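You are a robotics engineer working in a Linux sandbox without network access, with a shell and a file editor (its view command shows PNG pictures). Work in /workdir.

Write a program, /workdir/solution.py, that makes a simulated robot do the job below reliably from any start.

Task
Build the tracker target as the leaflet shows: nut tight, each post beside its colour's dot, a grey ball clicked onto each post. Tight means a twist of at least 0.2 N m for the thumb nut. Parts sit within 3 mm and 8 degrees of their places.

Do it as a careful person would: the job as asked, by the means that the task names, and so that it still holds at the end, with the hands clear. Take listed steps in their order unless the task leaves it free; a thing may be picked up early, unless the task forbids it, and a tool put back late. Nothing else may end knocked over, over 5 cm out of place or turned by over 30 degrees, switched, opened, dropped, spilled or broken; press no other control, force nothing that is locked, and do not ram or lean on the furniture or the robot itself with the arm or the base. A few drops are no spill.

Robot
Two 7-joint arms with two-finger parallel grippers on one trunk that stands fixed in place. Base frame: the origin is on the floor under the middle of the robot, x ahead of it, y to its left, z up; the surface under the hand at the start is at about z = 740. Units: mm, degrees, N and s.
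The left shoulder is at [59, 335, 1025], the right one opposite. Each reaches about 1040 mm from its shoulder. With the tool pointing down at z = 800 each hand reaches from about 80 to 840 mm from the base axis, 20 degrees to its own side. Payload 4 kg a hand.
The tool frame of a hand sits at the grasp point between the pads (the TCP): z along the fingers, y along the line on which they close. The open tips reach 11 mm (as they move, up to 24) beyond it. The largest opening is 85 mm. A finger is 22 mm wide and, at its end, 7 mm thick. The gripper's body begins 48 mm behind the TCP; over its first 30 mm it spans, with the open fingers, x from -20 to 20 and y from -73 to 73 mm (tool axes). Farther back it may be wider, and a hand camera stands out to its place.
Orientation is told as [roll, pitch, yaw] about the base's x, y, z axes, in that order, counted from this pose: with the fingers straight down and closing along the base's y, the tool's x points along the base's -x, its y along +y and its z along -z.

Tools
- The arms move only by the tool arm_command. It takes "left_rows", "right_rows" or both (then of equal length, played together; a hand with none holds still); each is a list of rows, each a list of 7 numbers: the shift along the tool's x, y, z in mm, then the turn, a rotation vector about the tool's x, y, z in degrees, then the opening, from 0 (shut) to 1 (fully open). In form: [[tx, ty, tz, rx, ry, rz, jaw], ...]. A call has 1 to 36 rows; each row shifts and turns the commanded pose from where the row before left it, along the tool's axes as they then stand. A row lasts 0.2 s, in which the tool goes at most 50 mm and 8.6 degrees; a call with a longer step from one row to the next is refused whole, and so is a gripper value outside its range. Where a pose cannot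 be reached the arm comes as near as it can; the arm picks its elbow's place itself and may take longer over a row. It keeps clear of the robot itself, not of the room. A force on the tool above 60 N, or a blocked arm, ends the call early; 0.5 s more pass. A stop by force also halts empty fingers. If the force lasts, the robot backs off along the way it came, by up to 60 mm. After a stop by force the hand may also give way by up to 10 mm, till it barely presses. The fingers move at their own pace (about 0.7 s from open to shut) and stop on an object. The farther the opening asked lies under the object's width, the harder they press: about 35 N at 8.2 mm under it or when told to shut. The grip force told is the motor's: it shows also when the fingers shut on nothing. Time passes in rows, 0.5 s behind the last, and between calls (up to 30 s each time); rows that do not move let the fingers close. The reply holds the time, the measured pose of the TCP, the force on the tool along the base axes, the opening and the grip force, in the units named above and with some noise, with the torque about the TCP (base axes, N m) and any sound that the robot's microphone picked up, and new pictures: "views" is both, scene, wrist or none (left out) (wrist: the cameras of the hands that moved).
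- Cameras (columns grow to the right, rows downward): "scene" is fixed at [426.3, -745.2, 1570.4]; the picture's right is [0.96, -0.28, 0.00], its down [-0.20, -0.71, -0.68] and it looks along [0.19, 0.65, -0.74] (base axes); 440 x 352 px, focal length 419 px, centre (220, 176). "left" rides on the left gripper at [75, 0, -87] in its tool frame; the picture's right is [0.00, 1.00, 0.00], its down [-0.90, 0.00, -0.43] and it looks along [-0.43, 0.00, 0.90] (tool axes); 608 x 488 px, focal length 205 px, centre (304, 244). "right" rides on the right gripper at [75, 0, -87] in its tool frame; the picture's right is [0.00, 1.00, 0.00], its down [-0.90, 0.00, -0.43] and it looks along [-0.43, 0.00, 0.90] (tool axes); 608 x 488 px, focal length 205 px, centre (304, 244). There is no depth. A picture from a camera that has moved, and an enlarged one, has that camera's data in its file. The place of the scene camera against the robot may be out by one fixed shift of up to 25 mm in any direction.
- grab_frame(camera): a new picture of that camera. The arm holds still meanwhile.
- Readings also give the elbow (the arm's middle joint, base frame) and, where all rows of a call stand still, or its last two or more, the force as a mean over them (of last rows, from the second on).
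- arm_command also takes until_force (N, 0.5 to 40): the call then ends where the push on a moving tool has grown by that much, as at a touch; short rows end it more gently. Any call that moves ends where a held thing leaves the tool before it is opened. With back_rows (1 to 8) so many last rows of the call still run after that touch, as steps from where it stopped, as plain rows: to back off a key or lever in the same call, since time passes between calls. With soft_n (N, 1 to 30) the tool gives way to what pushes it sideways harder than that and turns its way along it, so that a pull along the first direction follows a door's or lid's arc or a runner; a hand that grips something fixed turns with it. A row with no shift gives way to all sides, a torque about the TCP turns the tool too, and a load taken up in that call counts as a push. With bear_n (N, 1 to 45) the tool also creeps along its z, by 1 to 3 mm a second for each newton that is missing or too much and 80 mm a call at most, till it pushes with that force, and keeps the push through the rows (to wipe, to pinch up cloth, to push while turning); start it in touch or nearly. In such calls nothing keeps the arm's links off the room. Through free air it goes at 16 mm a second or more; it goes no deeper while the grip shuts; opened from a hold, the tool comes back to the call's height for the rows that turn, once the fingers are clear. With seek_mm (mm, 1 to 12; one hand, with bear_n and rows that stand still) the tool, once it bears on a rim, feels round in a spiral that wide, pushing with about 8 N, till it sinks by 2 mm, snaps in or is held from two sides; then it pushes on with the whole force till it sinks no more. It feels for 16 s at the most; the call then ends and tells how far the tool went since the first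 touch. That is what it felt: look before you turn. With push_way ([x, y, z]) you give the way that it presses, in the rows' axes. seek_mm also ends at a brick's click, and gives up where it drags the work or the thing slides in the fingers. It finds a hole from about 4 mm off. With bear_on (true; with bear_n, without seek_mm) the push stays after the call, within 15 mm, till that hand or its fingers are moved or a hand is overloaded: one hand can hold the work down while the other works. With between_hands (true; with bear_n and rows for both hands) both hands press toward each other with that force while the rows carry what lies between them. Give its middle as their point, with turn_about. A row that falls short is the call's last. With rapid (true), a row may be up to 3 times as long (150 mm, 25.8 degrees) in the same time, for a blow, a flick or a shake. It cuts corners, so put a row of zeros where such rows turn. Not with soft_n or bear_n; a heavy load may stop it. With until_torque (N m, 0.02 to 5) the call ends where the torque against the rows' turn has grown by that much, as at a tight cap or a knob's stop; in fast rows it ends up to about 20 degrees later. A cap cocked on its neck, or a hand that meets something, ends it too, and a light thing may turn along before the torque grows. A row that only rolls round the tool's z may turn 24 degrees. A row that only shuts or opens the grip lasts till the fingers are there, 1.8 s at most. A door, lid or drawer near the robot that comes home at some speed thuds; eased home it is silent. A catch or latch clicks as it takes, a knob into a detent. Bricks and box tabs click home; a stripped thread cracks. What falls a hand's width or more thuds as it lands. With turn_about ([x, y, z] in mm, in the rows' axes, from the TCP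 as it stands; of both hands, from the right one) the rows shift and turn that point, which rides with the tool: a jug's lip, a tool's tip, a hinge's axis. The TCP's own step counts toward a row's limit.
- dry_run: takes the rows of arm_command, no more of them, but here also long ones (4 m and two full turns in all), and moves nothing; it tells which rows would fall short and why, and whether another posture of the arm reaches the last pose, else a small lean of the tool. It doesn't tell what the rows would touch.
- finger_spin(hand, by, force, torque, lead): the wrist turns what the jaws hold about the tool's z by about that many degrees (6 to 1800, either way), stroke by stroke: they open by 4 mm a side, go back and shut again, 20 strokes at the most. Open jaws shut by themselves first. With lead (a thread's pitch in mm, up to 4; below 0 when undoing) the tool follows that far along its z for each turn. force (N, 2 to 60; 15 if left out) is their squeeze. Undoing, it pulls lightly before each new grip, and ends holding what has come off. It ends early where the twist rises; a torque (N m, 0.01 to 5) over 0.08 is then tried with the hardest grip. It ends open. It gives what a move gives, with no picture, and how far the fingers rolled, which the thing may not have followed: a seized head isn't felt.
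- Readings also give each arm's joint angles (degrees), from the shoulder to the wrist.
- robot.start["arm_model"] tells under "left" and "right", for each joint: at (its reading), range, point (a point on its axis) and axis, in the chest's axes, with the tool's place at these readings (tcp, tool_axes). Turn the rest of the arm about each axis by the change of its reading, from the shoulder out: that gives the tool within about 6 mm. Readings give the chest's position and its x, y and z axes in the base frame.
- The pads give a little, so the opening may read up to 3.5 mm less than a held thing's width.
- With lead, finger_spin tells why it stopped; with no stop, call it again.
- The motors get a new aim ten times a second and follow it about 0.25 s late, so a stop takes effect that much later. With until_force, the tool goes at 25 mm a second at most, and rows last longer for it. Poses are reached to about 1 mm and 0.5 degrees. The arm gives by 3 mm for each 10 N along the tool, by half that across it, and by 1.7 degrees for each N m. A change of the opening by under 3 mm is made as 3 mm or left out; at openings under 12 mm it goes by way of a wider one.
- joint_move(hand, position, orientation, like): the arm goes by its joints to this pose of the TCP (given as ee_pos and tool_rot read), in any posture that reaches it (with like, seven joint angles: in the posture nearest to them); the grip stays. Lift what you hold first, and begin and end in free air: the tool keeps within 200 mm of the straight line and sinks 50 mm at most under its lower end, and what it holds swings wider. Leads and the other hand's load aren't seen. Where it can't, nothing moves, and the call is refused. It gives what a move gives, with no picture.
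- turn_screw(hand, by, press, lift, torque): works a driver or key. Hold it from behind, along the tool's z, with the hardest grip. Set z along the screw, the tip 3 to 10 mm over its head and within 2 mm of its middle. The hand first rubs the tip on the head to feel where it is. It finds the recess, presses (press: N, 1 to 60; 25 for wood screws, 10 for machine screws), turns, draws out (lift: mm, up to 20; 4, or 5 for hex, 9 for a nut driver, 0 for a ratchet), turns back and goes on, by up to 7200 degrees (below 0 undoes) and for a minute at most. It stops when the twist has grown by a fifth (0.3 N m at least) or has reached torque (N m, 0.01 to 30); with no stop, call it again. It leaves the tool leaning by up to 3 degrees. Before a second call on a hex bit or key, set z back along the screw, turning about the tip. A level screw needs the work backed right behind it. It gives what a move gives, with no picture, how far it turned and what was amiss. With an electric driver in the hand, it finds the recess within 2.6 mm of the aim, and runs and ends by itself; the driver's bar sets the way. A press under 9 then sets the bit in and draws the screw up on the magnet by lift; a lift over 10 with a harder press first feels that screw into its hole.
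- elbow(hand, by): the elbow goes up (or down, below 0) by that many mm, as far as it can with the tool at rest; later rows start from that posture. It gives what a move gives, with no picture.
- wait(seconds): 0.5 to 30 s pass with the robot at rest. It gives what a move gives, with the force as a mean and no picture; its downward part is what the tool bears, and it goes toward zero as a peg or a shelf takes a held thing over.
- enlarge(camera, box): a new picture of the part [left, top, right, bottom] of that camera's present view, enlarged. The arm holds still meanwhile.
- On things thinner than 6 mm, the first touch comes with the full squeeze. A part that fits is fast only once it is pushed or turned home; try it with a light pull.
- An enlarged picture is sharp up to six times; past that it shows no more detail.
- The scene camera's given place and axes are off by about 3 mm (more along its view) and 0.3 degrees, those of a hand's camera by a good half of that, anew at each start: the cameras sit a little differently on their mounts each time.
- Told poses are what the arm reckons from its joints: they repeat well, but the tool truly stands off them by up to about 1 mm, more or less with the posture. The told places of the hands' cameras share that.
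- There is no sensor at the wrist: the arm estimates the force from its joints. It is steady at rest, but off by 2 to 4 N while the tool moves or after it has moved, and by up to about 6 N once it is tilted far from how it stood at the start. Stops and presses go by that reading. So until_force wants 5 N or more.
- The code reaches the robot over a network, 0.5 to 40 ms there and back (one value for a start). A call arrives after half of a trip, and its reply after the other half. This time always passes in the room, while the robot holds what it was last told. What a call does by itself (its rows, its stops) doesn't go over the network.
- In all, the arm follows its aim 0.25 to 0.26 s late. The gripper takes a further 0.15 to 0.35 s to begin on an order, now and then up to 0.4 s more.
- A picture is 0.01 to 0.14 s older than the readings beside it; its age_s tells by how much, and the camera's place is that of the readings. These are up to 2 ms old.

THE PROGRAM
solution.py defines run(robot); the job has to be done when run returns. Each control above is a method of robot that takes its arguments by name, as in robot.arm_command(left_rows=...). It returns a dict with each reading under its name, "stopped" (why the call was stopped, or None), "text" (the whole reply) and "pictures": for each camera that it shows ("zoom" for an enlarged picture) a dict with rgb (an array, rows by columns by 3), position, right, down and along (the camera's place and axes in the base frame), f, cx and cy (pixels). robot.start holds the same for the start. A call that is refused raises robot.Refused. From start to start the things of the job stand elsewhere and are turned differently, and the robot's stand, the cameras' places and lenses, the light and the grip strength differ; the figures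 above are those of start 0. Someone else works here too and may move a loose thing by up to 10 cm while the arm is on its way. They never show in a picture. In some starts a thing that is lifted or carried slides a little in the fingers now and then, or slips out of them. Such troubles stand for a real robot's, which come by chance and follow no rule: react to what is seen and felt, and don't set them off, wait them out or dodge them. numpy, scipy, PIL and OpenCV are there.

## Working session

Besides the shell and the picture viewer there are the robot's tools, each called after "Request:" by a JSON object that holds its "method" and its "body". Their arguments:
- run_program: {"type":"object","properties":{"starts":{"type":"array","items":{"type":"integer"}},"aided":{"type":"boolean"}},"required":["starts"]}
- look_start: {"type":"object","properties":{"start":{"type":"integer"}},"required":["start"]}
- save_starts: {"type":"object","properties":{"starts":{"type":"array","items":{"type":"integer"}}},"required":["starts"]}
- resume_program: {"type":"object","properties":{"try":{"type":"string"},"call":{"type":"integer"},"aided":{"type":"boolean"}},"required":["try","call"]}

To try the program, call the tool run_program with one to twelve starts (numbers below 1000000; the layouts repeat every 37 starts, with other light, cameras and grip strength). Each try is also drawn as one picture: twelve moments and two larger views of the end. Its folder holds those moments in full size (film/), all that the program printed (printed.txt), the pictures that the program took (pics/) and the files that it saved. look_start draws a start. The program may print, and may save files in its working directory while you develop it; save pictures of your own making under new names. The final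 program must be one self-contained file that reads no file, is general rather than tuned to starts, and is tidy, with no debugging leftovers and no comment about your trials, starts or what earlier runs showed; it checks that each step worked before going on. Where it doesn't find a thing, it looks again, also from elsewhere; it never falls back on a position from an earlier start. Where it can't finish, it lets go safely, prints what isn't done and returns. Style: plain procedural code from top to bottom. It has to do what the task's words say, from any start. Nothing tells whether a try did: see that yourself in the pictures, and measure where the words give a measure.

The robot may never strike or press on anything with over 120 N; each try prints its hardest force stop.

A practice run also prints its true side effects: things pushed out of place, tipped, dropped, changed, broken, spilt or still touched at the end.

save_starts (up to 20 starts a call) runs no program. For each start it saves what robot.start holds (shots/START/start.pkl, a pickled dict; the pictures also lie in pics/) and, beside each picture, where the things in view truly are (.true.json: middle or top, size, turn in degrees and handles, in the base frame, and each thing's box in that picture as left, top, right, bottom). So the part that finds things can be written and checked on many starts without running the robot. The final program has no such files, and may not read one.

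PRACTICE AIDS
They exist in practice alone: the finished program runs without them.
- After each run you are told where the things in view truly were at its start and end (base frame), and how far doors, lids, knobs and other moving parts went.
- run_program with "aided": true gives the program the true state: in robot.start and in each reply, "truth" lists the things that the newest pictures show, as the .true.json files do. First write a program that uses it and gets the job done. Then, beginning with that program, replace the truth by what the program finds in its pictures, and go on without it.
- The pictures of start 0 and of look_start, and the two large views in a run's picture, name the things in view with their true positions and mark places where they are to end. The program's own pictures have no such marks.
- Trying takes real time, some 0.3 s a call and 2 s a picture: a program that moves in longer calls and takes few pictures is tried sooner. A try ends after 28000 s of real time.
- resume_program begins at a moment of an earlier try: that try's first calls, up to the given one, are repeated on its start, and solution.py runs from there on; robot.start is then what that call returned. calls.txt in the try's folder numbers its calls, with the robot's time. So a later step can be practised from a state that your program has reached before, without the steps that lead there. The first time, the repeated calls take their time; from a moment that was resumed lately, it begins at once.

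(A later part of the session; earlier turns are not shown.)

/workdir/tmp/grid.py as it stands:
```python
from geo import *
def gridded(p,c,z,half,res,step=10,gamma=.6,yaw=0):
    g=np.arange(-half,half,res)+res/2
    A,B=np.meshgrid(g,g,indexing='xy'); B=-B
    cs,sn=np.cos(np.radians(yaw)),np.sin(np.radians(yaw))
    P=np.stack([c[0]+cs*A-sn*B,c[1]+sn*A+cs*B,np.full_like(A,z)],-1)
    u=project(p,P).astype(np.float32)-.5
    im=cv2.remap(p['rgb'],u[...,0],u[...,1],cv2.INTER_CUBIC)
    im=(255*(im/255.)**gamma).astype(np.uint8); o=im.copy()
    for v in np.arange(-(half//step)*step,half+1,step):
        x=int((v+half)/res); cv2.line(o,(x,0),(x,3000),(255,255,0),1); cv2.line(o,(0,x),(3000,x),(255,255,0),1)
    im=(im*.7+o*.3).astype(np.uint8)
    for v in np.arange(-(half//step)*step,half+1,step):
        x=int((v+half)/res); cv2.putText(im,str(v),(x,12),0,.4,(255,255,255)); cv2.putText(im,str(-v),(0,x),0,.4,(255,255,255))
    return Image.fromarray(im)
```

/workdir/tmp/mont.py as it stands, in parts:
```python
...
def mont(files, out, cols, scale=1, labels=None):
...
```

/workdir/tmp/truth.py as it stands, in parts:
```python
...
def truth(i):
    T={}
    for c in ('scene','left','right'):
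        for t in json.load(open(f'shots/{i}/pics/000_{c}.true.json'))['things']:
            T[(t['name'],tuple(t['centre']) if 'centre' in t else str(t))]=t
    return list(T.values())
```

```bash
cd /workdir; ls; ls src tmp runs; cat src/a_head.py; cat src/c_arm.py; cat src/d_cam.py; cat tmp/devlog.py
```

```text
pics
runs
shots
solution.py
src
start0
tmp
runs:
002_start1
004_start0
005_start0
006_start0
007_start0
008_start2
008_start4
008_start9
009_start22
009_start24
009_start9
010_start0
010_start13
010_start16
010_start22
010_start24
010_start33
010_start34
010_start36
010_start8
010_start9

src:
a_head.py
c_arm.py
d_cam.py

tmp:
a.png
b.png
bundle.py
cal.pkl
devlog.py
dims.py
geo.py
grid.py
lib0.py
lib1.py
m0.png
m12.png
m24.png
mont.py
t.py
truth.py
"""Builds the tracker target: spacers, star and bar onto the stem, nut tight, six posts, six balls.

Lengths are in mm, angles in degrees, forces in N. A pose is a pair (place, axes) in the base frame.
"""
from types import SimpleNamespace

import cv2
import numpy as np
from scipy.ndimage import gaussian_filter1d
from scipy.spatial.transform import Rotation

TABLE = 740.0
UP = np.array([0.0, 0.0, 1.0])
SIDE = {"left": 1, "right": -1}
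FULL_OPENING = 85.0
READ_ZERO = np.diag([-1.0, 1.0, -1.0])      # the tool's axes where its orientation reads [0, 0, 0]

cell = SimpleNamespace()                    # the robot, its last readings and what is known of the table


class Trouble(Exception):
    """A step did not go as it should; the text says what was noticed."""


# ---------------------------------------------------------------- geometry

def turn(vector):
    return Rotation.from_rotvec(vector, degrees=True).as_matrix()


def turn_of(axes):
    return Rotation.from_matrix(axes).as_rotvec(degrees=True)


def bearing(vector):
    return np.degrees(np.arctan2(vector[1], vector[0]))


def along(angle):
    return np.array([np.cos(np.radians(angle)), np.sin(np.radians(angle)), 0.0])


def wrap(angle):
    return (angle + 180) % 360 - 180


def length(vector):
    return float(np.linalg.norm(vector))


def placed(points, pose):
    return np.asarray(points) @ pose[1].T + pose[0]


def compose(outer, inner):
    return placed(inner[0], outer), outer[1] @ inner[1]


def inverse(pose):
    return -pose[1].T @ pose[0], pose[1].T


def raised(pose, by):
    return pose[0] + by * UP, pose[1]


def tool_axes(heading, tilt):
    """The hand with its camera toward `heading` and its fingers tilted that way from straight down."""
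    return turn(heading * UP) @ turn([0, -tilt, 0]) @ np.diag([1.0, -1.0, -1.0])


def heading_and_tilt(axes):
    heading = bearing(axes[:, 1]) + 90
    return heading, np.degrees(np.arctan2(axes[:, 2] @ along(heading), -axes[2, 2]))


def ring(radius, z, at=(0, 0)):
    angles = np.linspace(0, 2 * np.pi, 40, endpoint=False)
    return np.c_[at[0] + radius * np.cos(angles), at[1] + radius * np.sin(angles), np.full(40, z)]


def lathe(*profile, at=(0, 0)):
    return np.vstack([ring(radius, z, at) for radius, z in profile])


def sphere(radius, z):
    return lathe(*[(radius * np.sin(a), z + radius * np.cos(a)) for a in np.linspace(0.08, np.pi - 0.08, 20)])


def block(xs, ys, zs, spacing=1e9):
    """The corners of a box, or with `spacing` a grid of points all over its faces."""
    ticks = [np.linspace(a, b, max(2, int(np.ceil(abs(b - a) / spacing)) + 1)) for a, b in (xs, ys, zs)]
    grid = np.stack(np.meshgrid(*ticks, indexing="ij"), -1)
    outer = np.ones(grid.shape[:3], bool)
    outer[1:-1, 1:-1, 1:-1] = False
    return grid[outer]


# ---------------------------------------------------------------- arms

def order(name, **arguments):
    reply = getattr(cell.robot, name)(**arguments)
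    if "left_ee_pos" in reply:
        cell.reading = reply
    return reply


def tool_pose(hand):
    axes = Rotation.from_euler("xyz", cell.reading[hand + "_tool_rot"], degrees=True).as_matrix() @ READ_ZERO
    return np.array(cell.reading[hand + "_ee_pos"], float), axes


def measure_arm(hand):
    model = cell.reading["arm_model"][hand]
    joints = np.array(model["point"])
    return SimpleNamespace(
        shoulder=joints[1] @ np.array(cell.reading["chest axes"]) + cell.reading["chest position"],
        upper=length(joints[3] - joints[1]), fore=length(joints[5] - joints[3]), hand=length(model["tcp"] - joints[5]),
        aim=tool_pose(hand), opening=FULL_OPENING, lens=np.zeros(3), gains=None, load=None)


def arm_bearing(hand, pose):
    arm = cell.arms[hand]
    return bearing(pose[0] - arm.hand * pose[1][:, 2] - arm.shoulder)


def strain(hand, pose):
    """How awkward a pose is for the arm: 0 if easy, infinite if out of reach."""
    arm = cell.arms[hand]
    wrist = pose[0] - arm.hand * pose[1][:, 2]
    span = length(wrist - arm.shoulder)
    spare = arm.upper + arm.fore - span
    heading, tilt = heading_and_tilt(pose[1])
    swing = abs(wrap(heading - arm_bearing(hand, pose)))
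    if spare < 5 or span < 285 or wrist[0] < 190 or swing > 135 or SIDE[hand] * pose[0][1] < -260:
        return np.inf
    out = (wrist - arm.shoulder) / span
    down = (out[2] * out - UP) / length(out[2] * out - UP)
    fold = np.arccos((arm.fore ** 2 + span ** 2 - arm.upper ** 2) / (2 * arm.fore * span))
    bend = np.degrees(np.arccos((np.cos(fold) * out + np.sin(fold) * down) @ pose[1][:, 2]))
    if bend > 105:
        return np.inf
    sideways = abs(np.sin(np.radians(tilt))) * min(swing, 90) / 30
    return (max(0, 1 - spare / 40) + max(0, 350 - span) / 60 + max(0, 15 - bend) / 30 + (swing / 130) ** 2
            + sideways ** 2)


def play(hand, poses, step=40.0, **options):
    """Leads the tool straight through the poses, in rows of at most `step`; gives the last reply."""
    arm = cell.arms[hand]
    place, axes = arm.aim
    rows = []
    for next_place, next_axes in poses:
        spin = turn_of(axes.T @ next_axes)
        count = int(max(1, np.ceil(length(next_place - place) / step), np.ceil(length(spin) / 8)))
        for _ in range(count):
            rows.append([*(axes.T @ (next_place - place) / count), *(spin / count), arm.opening / FULL_OPENING])
            axes = axes @ turn(spin / count)
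        place = next_place
    arm.aim = poses[-1]
    for first in range(0, len(rows), 36):
        reply = order("arm_command", **{hand + "_rows": np.array(rows[first:first + 36]).tolist()}, **options)
        if reply["stopped"]:
            break
    if reply["stopped"] or "bear_n" in options or not is_at(hand, arm.aim):
        arm.aim = tool_pose(hand)
    return reply


def is_at(hand, pose):
    place, axes = tool_pose(hand)
    return length(place - pose[0]) < 4 and length(turn_of(axes.T @ pose[1])) < 2


def swing_to(hand, pose):
    """Goes to a pose in free air by the joints, and so untangles the arm."""
    direction = arm_bearing(hand, pose)
    roll = wrap(heading_and_tilt(pose[1])[0] - direction)
    like = [-SIDE[hand] * direction, 35, 0, 85, 0, 55, -SIDE[hand] * roll]
    orientation = Rotation.from_matrix(pose[1] @ READ_ZERO).as_euler("xyz", degrees=True)
    try:
        order("joint_move", hand=hand, position=pose[0].tolist(), orientation=orientation.tolist(),
              like=[float(angle) for angle in like])
    except cell.robot.Refused as refusal:
        raise Trouble(f"the {hand} arm can't get to its pose ({refusal})")
    cell.arms[hand].aim = pose if is_at(hand, pose) else tool_pose(hand)


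def set_opening(hand, opening):
    cell.arms[hand].opening = float(np.clip(opening, 0, FULL_OPENING))
    play(hand, [cell.arms[hand].aim] * 5)
    return cell.reading[hand + "_width"]


# ---------------------------------------------------------------- cameras

LENS = np.array([75.0, 0.0, -87.5])         # the hand camera's nominal place and axes in the tool frame
LENS_AXES = np.array([[0.0, 1.0, 0.0], [-0.9026, 0.0, -0.4305], [-0.4305, 0.0, 0.9026]]).T
TABLE_TINT = np.array([0.8, 1.0, 0.8])


def project(view, points):
    seen = (np.asarray(points) - view.eye) @ view.axes
    return seen[..., :2] / np.maximum(seen[..., 2:], 1.0) * view.focal + view.centre


def on_level(view, pixel, z):
    ray = view.axes @ [*((pixel - view.centre) / view.focal), 1.0]
    return view.eye + ray * (z - view.eye[2]) / min(ray[2], -1e-3)


def scale_at(view, point):
    """Pixels to a millimetre."""
    return view.focal / max((point - view.eye) @ view.axes[:, 2], 1.0)


def make_view(hand, picture):
    """A picture with its colours evened out by the table's, and the camera's calibrated place."""
    arm = cell.arms[hand]
    rgb = cv2.GaussianBlur(np.asarray(picture["rgb"], np.float32), (0, 0), 0.6)
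    pixels = rgb[::4, ::4].reshape(-1, 3) + 1
    greenness = pixels[:, 1] / np.sqrt(pixels[:, 0] * pixels[:, 2])
    table = pixels[(greenness > 1.12) & (greenness < 1.7) & (pixels[:, 1] > 35)]
    if len(table) > 0.15 * len(pixels) or arm.gains is None:
        arm.gains = TABLE_TINT / np.median(table if len(table) else pixels, axis=0)
    tool = tool_pose(hand)
    return SimpleNamespace(
        rgb=rgb * arm.gains.astype(np.float32), eye=np.asarray(picture["position"]) + tool[1] @ arm.lens,
        axes=np.column_stack([picture["right"], picture["down"], picture["along"]]), focal=picture["f"],
        centre=np.array([picture["cx"], picture["cy"]]) - 0.5, tool=tool, opening=cell.reading[hand + "_width"],
        maps={})


def snap(hand, box):
    return make_view(hand, order("enlarge", camera=hand, box=[int(edge) for edge in box])["pictures"]["zoom"])


def snap_around(hand, points, margin):
    """An enlarged picture that holds the points with a margin around them."""
    whole = cell.robot.start["pictures"][hand]
    size = np.array(whole["rgb"].shape[1::-1])
    place, axes = tool_pose(hand)
    view = SimpleNamespace(eye=place + axes @ LENS, axes=axes @ LENS_AXES, focal=whole["f"], centre=size / 2)
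    pixels = project(view, points)
    need = np.ptp(pixels, axis=0) + 2 * margin * scale_at(view, np.mean(points, axis=0))
    half = size * np.clip(max(need / size), 1 / 6, 1) / 2
    middle = np.clip((pixels.min(0) + pixels.max(0)) / 2, half, size - half)
    return snap(hand, [*(middle - half), *(middle + half)])



import pickle, time
LOG = open('log.txt', 'w')
def log(*a): print(*[np.round(v,2).tolist() if isinstance(v,(np.ndarray,float,np.floating)) else v for v in a], file=LOG, flush=True)
VIEWS = []
_order = order
NCALL = [0]
def order(name, **a):
    NCALL[0] += 1
    r = _order(name, **a)
    if name != 'enlarge':
        h = a.get('hand') or ('left' if 'left_rows' in a else 'right')
        c = cell.reading
        hd, tl = heading_and_tilt(tool_pose(h)[1])
        extra = {k: v for k, v in a.items() if 'rows' not in k and k not in ('hand', 'like', 'position', 'orientation')}
        note = [l for l in r['text'].split('\n') if not l.startswith(('time', 'left_', 'right_', 'chest'))]
        log(' ', NCALL[0], name[:5], h[0], c['time'], c[h+'_ee_pos'], round(float(wrap(hd)),1), round(float(tl),1), 'F', c[h+'_force'], 'w', c[h+'_width'], c[h+'_grasp_force'], [int(j) for j in c[h+'_joint angles']], extra or '', note or '')
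    return r
_make_view = make_view
def make_view(hand, picture):
    v = _make_view(hand, picture)
    v.id = NCALL[0]
    VIEWS.append(dict(id=NCALL[0], hand=hand, pic={k: x for k, x in picture.items() if k != 'rgb'}, reading={k: x for k, x in cell.reading.items() if k not in ('pictures', 'text', 'arm_model')}, lens=cell.arms[hand].lens.copy()))
    pickle.dump(VIEWS, open('views.pkl', 'wb'))
    return v
```

```bash
cd /workdir; tail -40 solution.py; cat runs/010_start0/log.txt | head -80; ls runs/010_start0 runs/010_start0/pics; cat tmp/mont.py tmp/geo.py tmp/truth.py
```

```text
import pickle, time
LOG = open('log.txt', 'w')
def log(*a): print(*[np.round(v,2).tolist() if isinstance(v,(np.ndarray,float,np.floating)) else v for v in a], file=LOG, flush=True)
VIEWS = []
_order = order
NCALL = [0]
def order(name, **a):
    NCALL[0] += 1
    r = _order(name, **a)
    if name != 'enlarge':
        h = a.get('hand') or ('left' if 'left_rows' in a else 'right')
        c = cell.reading
        hd, tl = heading_and_tilt(tool_pose(h)[1])
        extra = {k: v for k, v in a.items() if 'rows' not in k and k not in ('hand', 'like', 'position', 'orientation')}
        note = [l for l in r['text'].split('\n') if not l.startswith(('time', 'left_', 'right_', 'chest'))]
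        log(' ', NCALL[0], name[:5], h[0], c['time'], c[h+'_ee_pos'], round(float(wrap(hd)),1), round(float(tl),1), 'F', c[h+'_force'], 'w', c[h+'_width'], c[h+'_grasp_force'], [int(j) for j in c[h+'_joint angles']], extra or '', note or '')
    return r
_make_view = make_view
def make_view(hand, picture):
    v = _make_view(hand, picture)
    v.id = NCALL[0]
    VIEWS.append(dict(id=NCALL[0], hand=hand, pic={k: x for k, x in picture.items() if k != 'rgb'}, reading={k: x for k, x in cell.reading.items() if k not in ('pictures', 'text', 'arm_model')}, lens=cell.arms[hand].lens.copy()))
    pickle.dump(VIEWS, open('views.pkl', 'wb'))
    return v
def run(robot):
    cell.robot, cell.reading = robot, robot.start
    cell.arms = {hand: measure_arm(hand) for hand in SIDE}
    park = lambda h: (np.array([380., SIDE[h]*450, 980]), tool_axes(0, 0))
    for h in SIDE:
        swing_to(h, park(h))
    for h, s in SIDE.items():
        spots = [(445, s*480, 0), (590, s*480, 25), (590, s*240, 25)] + ([(590, 0, 25), (445, 0, 0)] if s < 0 else []) + [(445, s*240, 0)]
        for x, y, tilt in spots:
            play(h, [(np.array([x, y, 975.]), tool_axes(0, tilt))])
            snap(h, [144, 40, 464, 297])
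            if tilt: snap(h, [194, 220, 414, 396])
        play(h, [park(h)])
  1 joint l 7.6 [380.1, 450.1, 980.1] 0.1 0.2 F [-0.2, 1.1, -0.4] w 85.3 0.0 [-41, 10, -23, 109, 4, 61, 15]  
  2 joint r 14.5 [379.5, -449.9, 979.6] 0.1 0.0 F [0.6, 1.4, -0.6] w 85.3 0.0 [-44, 10, -27, 109, 5, 61, 14]  
  3 arm_c l 15.5 [445.1, 480.0, 974.3] 0.0 -0.1 F [-2.4, -0.4, 0.2] w 85.3 0.0 [-38, 20, -22, 97, 8, 64, 13]  ["left joints allow a turn about the tool's z of: [220.0, -260.0]"]
  5 arm_c l 16.9 [590.5, 479.8, 974.9] 0.2 24.7 F [-1.0, -1.4, -0.6] w 85.3 0.1 [-38, 24, -25, 97, 5, 36, 13]  ["left joints allow a turn about the tool's z of: [210.0, -240.0]"]
  8 arm_c l 18.8 [590.0, 240.0, 975.4] 0.0 25.0 F [-0.3, -0.5, 0.7] w 85.3 0.1 [1, 20, -14, 101, 19, 35, -27]  ["left joints allow a turn about the tool's z of: [240.0, -220.0]"]
  11 arm_c l 20.4 [444.8, 240.0, 975.6] -0.1 0.2 F [0.5, -0.1, 0.0] w 85.3 0.0 [-4, 17, -22, 101, 7, 62, -20]  ["left joints allow a turn about the tool's z of: [260.0, -170.0]"]
  13 arm_c l 22.3 [379.5, 450.1, 979.5] -0.1 0.2 F [0.0, -0.1, 0.2] w 85.3 0.2 [-30, 9, -11, 109, 1, 61, 18]  ["left joints allow a turn about the tool's z of: [230.0, -200.0]"]
  14 arm_c r 23.2 [445.1, -480.0, 974.7] 0.1 -0.2 F [-0.5, 1.1, 0.1] w 85.3 0.0 [-38, 20, -22, 97, 8, 64, 13]  ["right joints allow a turn about the tool's z of: [260.0, -220.0]"]
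  16 arm_c r 24.7 [589.3, -480.0, 974.7] 0.1 24.8 F [1.6, 1.3, 0.8] w 85.3 0.0 [-38, 24, -24, 98, 4, 36, 14]  ["right joints allow a turn about the tool's z of: [240.0, -210.0]"]
  19 arm_c r 26.5 [589.8, -240.4, 975.0] -0.0 25.1 F [1.7, 1.5, 0.1] w 85.3 0.0 [1, 20, -15, 101, 20, 35, -28]  ["right joints allow a turn about the tool's z of: [220.0, -240.0]"]
  22 arm_c r 28.4 [589.9, 0.5, 975.2] -0.1 25.1 F [2.3, 2.0, 0.7] w 85.3 0.0 [32, 33, -11, 79, 29, 51, -56]  ["right joints allow a turn about the tool's z of: [180.0, -250.0]"]
  25 arm_c r 30.0 [444.6, 0.1, 975.3] 0.0 0.3 F [1.0, 0.2, 0.4] w 85.3 0.0 [28, 31, -20, 79, 11, 71, -49]  ["right joints allow a turn about the tool's z of: [180.0, -260.0]"]
  27 arm_c r 31.9 [445.1, -240.0, 975.6] -0.1 0.2 F [0.2, 0.8, 0.2] w 85.3 0.1 [0, 16, -17, 101, 5, 62, -18]  ["right joints allow a turn about the tool's z of: [170.0, -260.0]"]
  29 arm_c r 34.5 [380.9, -449.0, 979.9] 0.0 0.1 F [-0.4, 1.3, 0.5] w 85.3 0.1 [-26, 9, -6, 109, 1, 61, 19]  ["right joints allow a turn about the tool's z of: [200.0, -160.0]"]
runs/010_start0:
calls.txt
film
film.png
log.txt
pics
printed.txt
solution.py
views.pkl

runs/010_start0/pics:
000_left.json
000_left.png
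000_right.json
000_right.png
000_scene.json
000_scene.png
006_zoom.json
006_zoom.png
008_zoom.json
008_zoom.png
009_zoom.json
009_zoom.png
011_zoom.json
011_zoom.png
012_zoom.json
012_zoom.png
015_zoom.json
015_zoom.png
018_zoom.json
018_zoom.png
020_zoom.json
020_zoom.png
021_zoom.json
021_zoom.png
024_zoom.json
024_zoom.png
025_zoom.json
025_zoom.png
027_zoom.json
027_zoom.png
028_zoom.json
028_zoom.png
030_zoom.json
030_zoom.png
033_zoom.json
033_zoom.png
import sys
from PIL import Image, ImageDraw
def mont(files, out, cols, scale=1, labels=None):
    ims=[Image.open(f).convert('RGB') if isinstance(f,str) else f for f in files]
    ims=[i.resize((int(i.width*scale),int(i.height*scale)),Image.LANCZOS) for i in ims]
    w=max(i.width for i in ims);h=max(i.height for i in ims)
    rows=(len(ims)+cols-1)//cols
    M=Image.new('RGB',(w*cols,h*rows))
    d=ImageDraw.Draw(M)
    for k,i in enumerate(ims):
        M.paste(i,((k%cols)*w,(k//cols)*h))
        if labels: d.text(((k%cols)*w+3,(k//cols)*h+3),str(labels[k]),fill=(255,255,0))
    M.save(out)
import numpy as np, cv2, json, pickle
from PIL import Image
def load(path):
    d=json.load(open(path.replace('.png','.json')))
    p={k:(np.array(v) if isinstance(v,list) else v) for k,v in d.items()}
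    p['rgb']=np.array(Image.open(path).convert('RGB')); return p
def project(pic,p):
    d=np.asarray(p,float)-pic['position']
    return np.stack([d@pic['right'],d@pic['down']],-1)/(d@pic['along'])[...,None]*pic['f']+[pic['cx'],pic['cy']]
def ray(pic,u):
    u=np.asarray(u,float)
    return pic['along']+((u[...,0]-pic['cx'])/pic['f'])[...,None]*pic['right']+((u[...,1]-pic['cy'])/pic['f'])[...,None]*pic['down']
def hit(pic,u,z):
    r=ray(pic,u); return pic['position']+r*((z-pic['position'][2])/r[...,2])[...,None]
def ortho(pic,c,z,half,res):
    g=np.arange(-half,half,res)+res/2
    X,Y=np.meshgrid(c[0]-g,c[1]-g,indexing='ij')
    u=project(pic,np.stack([X,Y,np.full_like(X,z)],-1)).astype(np.float32)-0.5
    return cv2.remap(pic['rgb'],u[...,0],u[...,1],cv2.INTER_LINEAR)
import json,pickle,collections
def truth(i):
    T={}
    for c in ('scene','left','right'):
        for t in json.load(open(f'shots/{i}/pics/000_{c}.true.json'))['things']:
            T[(t['name'],tuple(t['centre']) if 'centre' in t else str(t))]=t
    return list(T.values())
```

```bash
cd /workdir; cat runs/010_start0/calls.txt | cut -c1-110 | head -20; cat tmp/dims.py; cat tmp/bundle.py; python -c "
from tmp.truth import truth
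for t in truth(0): print({k:v for k,v in t.items() if k!='box'})
"
```

```text
1 7.6 s joint_move
2 14.5 s joint_move
3 15.5 s arm_command
4 15.5 s enlarge
5 16.9 s arm_command
6 16.9 s enlarge
7 17.0 s enlarge
8 18.8 s arm_command
9 18.8 s enlarge
10 18.9 s enlarge
11 20.4 s arm_command
12 20.4 s enlarge
13 22.3 s arm_command
14 23.2 s arm_command
15 23.3 s enlarge
16 24.7 s arm_command
17 24.7 s enlarge
18 24.8 s enlarge
19 26.5 s arm_command
20 26.6 s enlarge
import sys; sys.path.insert(0,'tmp')
from grid import *; from mont import *
from scipy.optimize import least_squares
from scipy.ndimage import gaussian_filter1d
OFF={('008_start2','left'):[.82,-1.28,.1],('008_start2','right'):[-1.08,1.31,-.74],('008_start9','left'):[2.65,-.93,-6.12],('008_start9','right'):[2.52,-.18,-8.64]}
def data(run):
    dd=pickle.load(open(f'runs/{run}/data.pkl','rb'))
    for d in dd['D']:
        d['pic']['position']=d['pic']['position']+d['pose'][1]@OFF[run,d['hand']]
    return dd
def ring(r,z,at=(0,0),n=48):
    a=np.arange(n)*2*np.pi/n
    return np.c_[at[0]+r*np.cos(a),at[1]+r*np.sin(a),np.full(n,z)]
def lathe(*prof,at=(0,0)): return np.vstack([ring(r,z,at) for r,z in prof])
def sphere(r,z,at=(0,0)): return lathe(*[(r*np.sin(a),z+r*np.cos(a)) for a in np.linspace(.05,np.pi-.05,25)],at=at)
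def chan(pic,k):
    im=pic['rgb'].astype(np.float32)+8; r,g,b=im[...,0],im[...,1],im[...,2]; s=r+g+b
    return dict(red=(r-g)/s*2,blue=(b-r)/s*2,green=(2*g-r-b)/s,brass=(r-b)/s*2,light=np.log(np.minimum(r,b)),dark=-np.log(g),grey=-(abs(g-r)+abs(g-b))/s*4)[k]
def dimfit(items,x0,reaches=(3,1.5,.8,.5),show=None):
    """items: list of (pic, fn(x)->[(pts,chan,group)])"""
    x=np.array(x0,float)
    for reach in reaches:
        obs=[]
        for pi,(pic,fn) in enumerate(items):
            sh=fn(x); H=[]
            for pts,k,g in sh:
                u=project(pic,pts); H.append((u,cv2.convexHull(u.astype(np.float32),returnPoints=False)[:,0]))
            for si,(pts,k,g) in enumerate(sh):
                if not k: continue
                u,h=H[si]; j=np.roll(h,-1); e=u[j]-u[h]; L=np.linalg.norm(e,axis=1); c=np.r_[0,np.cumsum(L)]
                s=(np.arange(80)+.5)*c[-1]/80; i=np.searchsorted(c,s)-1; t=((s-c[i])/L[i])[:,None]
                q=u[h[i]]+t*e[i]; n=np.c_[e[i,1],-e[i,0]]/L[i,None]; n*=np.sign(((q-u.mean(0))*n).sum(1))[:,None]
                ok=(q>5).all(1)&(q<[603,483]).all(1)
                for sj,(p2,k2,g2) in enumerate(sh):
                    if sj!=si and g2==g and g is not None:
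                        poly=H[sj][0][H[sj][1]].astype(np.float32)
                        ok&=np.array([cv2.pointPolygonTest(poly,tuple(map(float,a)),True)<-2 for a in q])
                sc=pic['f']/((pts.mean(0)-pic['position'])@pic['along'])
                o=np.arange(-int(reach*sc)-4,int(reach*sc)+5)
                g_=(q[:,None]+o[None,:,None]*n[:,None]-.5).astype(np.float32)
                pr=cv2.remap(chan(pic,k),g_[...,0],g_[...,1],cv2.INTER_LINEAR,borderMode=cv2.BORDER_REPLICATE)
                d=-gaussian_filter1d(pr,1.3,axis=1,order=1,mode='nearest'); b=d[:,2:-2].argmax(1)+2; r=np.arange(80)
                sub=.5*(d[r,b-1]-d[r,b+1])/np.minimum(d[r,b-1]-2*d[r,b]+d[r,b+1],-1e-6)
                ok&=d[r,b]>.02
                obs.append((pi,si,h[i][ok],j[i][ok],t[ok],n[ok],(q+(o[b]+np.clip(sub,-1,1))[:,None]*n)[ok],sc))
        def res(x):
            sh=[fn(x) for pic,fn in items]
            return np.concatenate([((project(items[pi][0],sh[pi][si][0][a])*(1-t)+t*project(items[pi][0],sh[pi][si][0][b])-tg)*n).sum(1)/sc for pi,si,a,b,t,n,tg,sc in obs]+[(x-x0)*.01])
        s=least_squares(res,x,loss='cauchy',f_scale=reach/5); x=s.x
    print('rms',np.median(abs(s.fun)).round(3))
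    if show:
        ims=[]
        for pic,fn in items:
            im=(255*(pic['rgb']/255)**.7).astype(np.uint8)
            for pts,k,g in fn(x):
                u=cv2.convexHull(project(pic,pts).astype(np.float32)-.5); cv2.polylines(im,[(u*16).astype(np.int32)],True,(255,0,255),1,cv2.LINE_AA,4)
            ims.append(Image.fromarray(im))
        show.extend(ims)
    return x
def elev(p,c,half,z0,z1,res):
    d=np.array(c)-p['position'][:2]; d/=np.linalg.norm(d); s=np.array([d[1],-d[0]])
    A,Z=np.meshgrid(np.arange(-half,half,res),np.arange(z1,z0,-res))
    u=project(p,np.stack([c[0]+A*s[0],c[1]+A*s[1],Z],-1)).astype(np.float32)-.5
    im=cv2.remap(p['rgb'],u[...,0],u[...,1],cv2.INTER_CUBIC); o=im.copy()
    for v in range(int(z0),int(z1)):
        y=int((z1-v)/res)
        if v%2==0: cv2.line(o,(0,y),(2000,y),(255,0,0),1); cv2.putText(o,str(v),(0,y),0,.4,(0,0,0))
    for v in range(-half,half,2): cv2.line(o,(int((v+half)/res),0),(int((v+half)/res),3000),(255,0,0),1)
    return Image.fromarray((im*.6+o*.4).astype(np.uint8))
import sys,glob; sys.path.insert(0,'tmp')
from grid import *; from mont import *
from scipy.optimize import least_squares
from scipy.spatial.transform import Rotation as Rot
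def corners(p):
    im=p['rgb'].astype(float); f=im[...,0]-im[...,2]
    f=cv2.resize(f,None,fx=4,fy=4,interpolation=cv2.INTER_LINEAR)
    k=((f>np.percentile(f,99.5)/2)&(cv2.resize(im[...,0]-1.3*im[...,1],None,fx=4,fy=4)>-15)).astype(np.uint8)
    c=max(cv2.findContours(k,cv2.RETR_EXTERNAL,cv2.CHAIN_APPROX_NONE)[0],key=cv2.contourArea)
    a,tri=cv2.minEnclosingTriangle(c); 
    if cv2.contourArea(c)/a<.93: return None
    tri=tri[:,0]; c=c[:,0].astype(float)
    L=[]
    for i in range(3):
        a,b=tri[i],tri[(i+1)%3]; t=(b-a)/np.linalg.norm(b-a); s=(c-a)@t/np.linalg.norm(b-a); e=abs((c-a)@[-t[1],t[0]])
        q=c[(s>.1)&(s<.9)&(e<12)]; mu=q.mean(0); n=np.linalg.svd(q-mu,full_matrices=False)[2][1]; L.append([*n,-n@mu])
    tri=np.array([np.cross(L[i],L[i-1]) for i in range(3)]); tri=(tri[:,:2]/tri[:,2:]+.5)/4
    w=hit(p,tri,756); o=np.argsort(w[:,0]); o=[o[0],*sorted(o[1:],key=lambda i:w[i,1])]
    return tri[o],w[o]
def adj(p,R,x):
    Q=R@Rot.from_rotvec(x[3:6],degrees=True).as_matrix()@R.T
    return dict(p,position=p['position']+R@x[:3],right=Q@p['right'],down=Q@p['down'],along=Q@p['along'],f=p['f']*(1+x[6]/100))
if __name__=='__main__':
 out={}
 for run in ('009_start9','009_start22','009_start24'):
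  dd=pickle.load(open(f'runs/{run}/data.pkl','rb')); D=dd['D']
  m=np.mean([t['centre'] for t in dd['T'] if t['name']=='medium post'],0)
  for h in ('left','right'):
    V=[]
    for d in D:
        if d['hand']==h and d['tag']=='arrow':
            c=corners(d['pic'])
            if c is not None and np.linalg.norm(c[1].mean(0)[:2]-m[:2]-[-23,-300])<15: V.append((d['pic'],*c,d['pose']))
    def res(x,wk):
        r=[]
        for p,tri,w,(q,R) in V:
            P=np.c_[x[8:14].reshape(3,2),np.full(3,x[14])]
            p2=adj(p,R,x); n=(project(p2,P)-[p['cx'],p['cy']])/p2['f']; u=n*(1+x[7]*(n**2).sum(1,keepdims=True))*p2['f']+[p['cx'],p['cy']]
            e=(u-tri)*((P[0]-p['position'])@p['along'])/p['f']
            r.append(np.r_[e.mean(0),5*(e-e.mean(0)).ravel()])
        return np.r_[np.concatenate(r),x[3:6]*.5,x[:3]*.02,x[7]*wk]
    for wk in (1000,.1):
        s=least_squares(res,np.r_[np.zeros(8),V[0][2][:,:2].ravel(),756],args=(wk,))
        print(run,h,len(V),np.round(s.x[:8],3),np.round(s.x[8:14].reshape(3,2)-m[:2],1).tolist(),s.x[14].round(2),'rms',np.round(s.fun[:-7].reshape(-1,8)[:,:2].std(),2),np.round(s.fun[:-7].reshape(-1,8)[:,2:].std()/5,3))
        if wk>1: out[run,h]=s.x[:7]
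 pickle.dump(out,open('tmp/cal.pkl','wb'))
{'name': 'short spacer', 'centre': [600.0, 195.0, 750.0], 'size': [22.0, 22.0, 20.0], 'yaw': -64.0, 'tilt': 0, 'foot_top_z': [740.0, 760.0]}
{'name': 'four-armed star', 'centre': [869.0, 206.0, 748.0], 'size': [170.0, 107.0, 16.0], 'yaw': 10.0, 'tilt': 0, 'foot_top_z': [740.0, 756.0]}
{'name': 'long spacer', 'centre': [599.0, -123.0, 755.0], 'size': [22.0, 22.0, 30.0], 'yaw': 125.0, 'tilt': 0, 'foot_top_z': [740.0, 770.0]}
{'name': 'two-armed bar', 'centre': [824.0, -42.0, 748.0], 'size': [32.0, 127.0, 16.0], 'yaw': 178.0, 'tilt': 0, 'foot_top_z': [740.0, 756.0]}
{'name': 'long post', 'centre': [737.0, 255.0, 784.0], 'size': [12.0, 12.0, 81.0], 'yaw': -90.0, 'tilt': 0, 'foot_top_z': [744.0, 825.0]}
{'name': 'medium post', 'centre': [683.0, 205.0, 774.0], 'size': [12.0, 12.0, 61.0], 'yaw': -90.0, 'tilt': 0, 'foot_top_z': [744.0, 805.0]}
{'name': 'short post', 'centre': [585.0, 86.0, 760.0], 'size': [12.0, 12.0, 41.0], 'yaw': -7.0, 'tilt': 0, 'foot_top_z': [740.0, 781.0]}
{'name': 'medium post', 'centre': [737.0, 205.0, 774.0], 'size': [12.0, 12.0, 61.0], 'yaw': -90.0, 'tilt': 0, 'foot_top_z': [744.0, 805.0]}
{'name': 'long post', 'centre': [737.0, 155.0, 784.0], 'size': [12.0, 12.0, 81.0], 'yaw': -90.0, 'tilt': 0, 'foot_top_z': [744.0, 825.0]}
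{'name': 'short post', 'centre': [520.0, 332.0, 760.0], 'size': [12.0, 12.0, 41.0], 'yaw': 151.0, 'tilt': 0, 'foot_top_z': [740.0, 781.0]}
{'name': 'thumb nut', 'centre': [799.0, -197.0, 747.0], 'size': [26.0, 26.0, 15.0], 'yaw': 132.0, 'tilt': 0, 'foot_top_z': [740.0, 755.0]}
{'name': 'marker ball', 'centre': [637.0, -203.0, 752.0], 'size': [19.0, 19.0, 24.0], 'yaw': 83.0, 'tilt': 0, 'foot_top_z': [740.0, 764.0]}
{'name': 'marker ball', 'centre': [537.0, -338.0, 752.0], 'size': [19.0, 19.0, 24.0], 'yaw': -130.0, 'tilt': 0, 'foot_top_z': [740.0, 764.0]}
{'name': 'marker ball', 'centre': [715.0, -412.0, 760.0], 'size': [19.0, 19.0, 24.0], 'yaw': -172.0, 'tilt': 0, 'foot_top_z': [748.0, 772.0]}
{'name': 'marker ball', 'centre': [693.0, -199.0, 752.0], 'size': [19.0, 19.0, 24.0], 'yaw': -55.0, 'tilt': 0, 'foot_top_z': [740.0, 764.0]}
{'name': 'marker ball', 'centre': [659.0, -268.0, 752.0], 'size': [19.0, 19.0, 24.0], 'yaw': -74.0, 'tilt': 0, 'foot_top_z': [740.0, 764.0]}
```

```bash
cd /workdir; python -c "
from tmp.mont import mont
import glob
f=sorted(glob.glob('runs/010_start0/pics/*zoom.png'))
from PIL import Image
print([Image.open(x).size for x in f])
mont(f,'tmp/a.png',4,0.65,[x[-12:-9] for x in f])
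"
```

```text
[(608, 488), (608, 488), (608, 488), (608, 488), (608, 488), (608, 488), (608, 488), (608, 488), (608, 488), (608, 488), (608, 488), (608, 488), (608, 488), (608, 488), (608, 488)]
```

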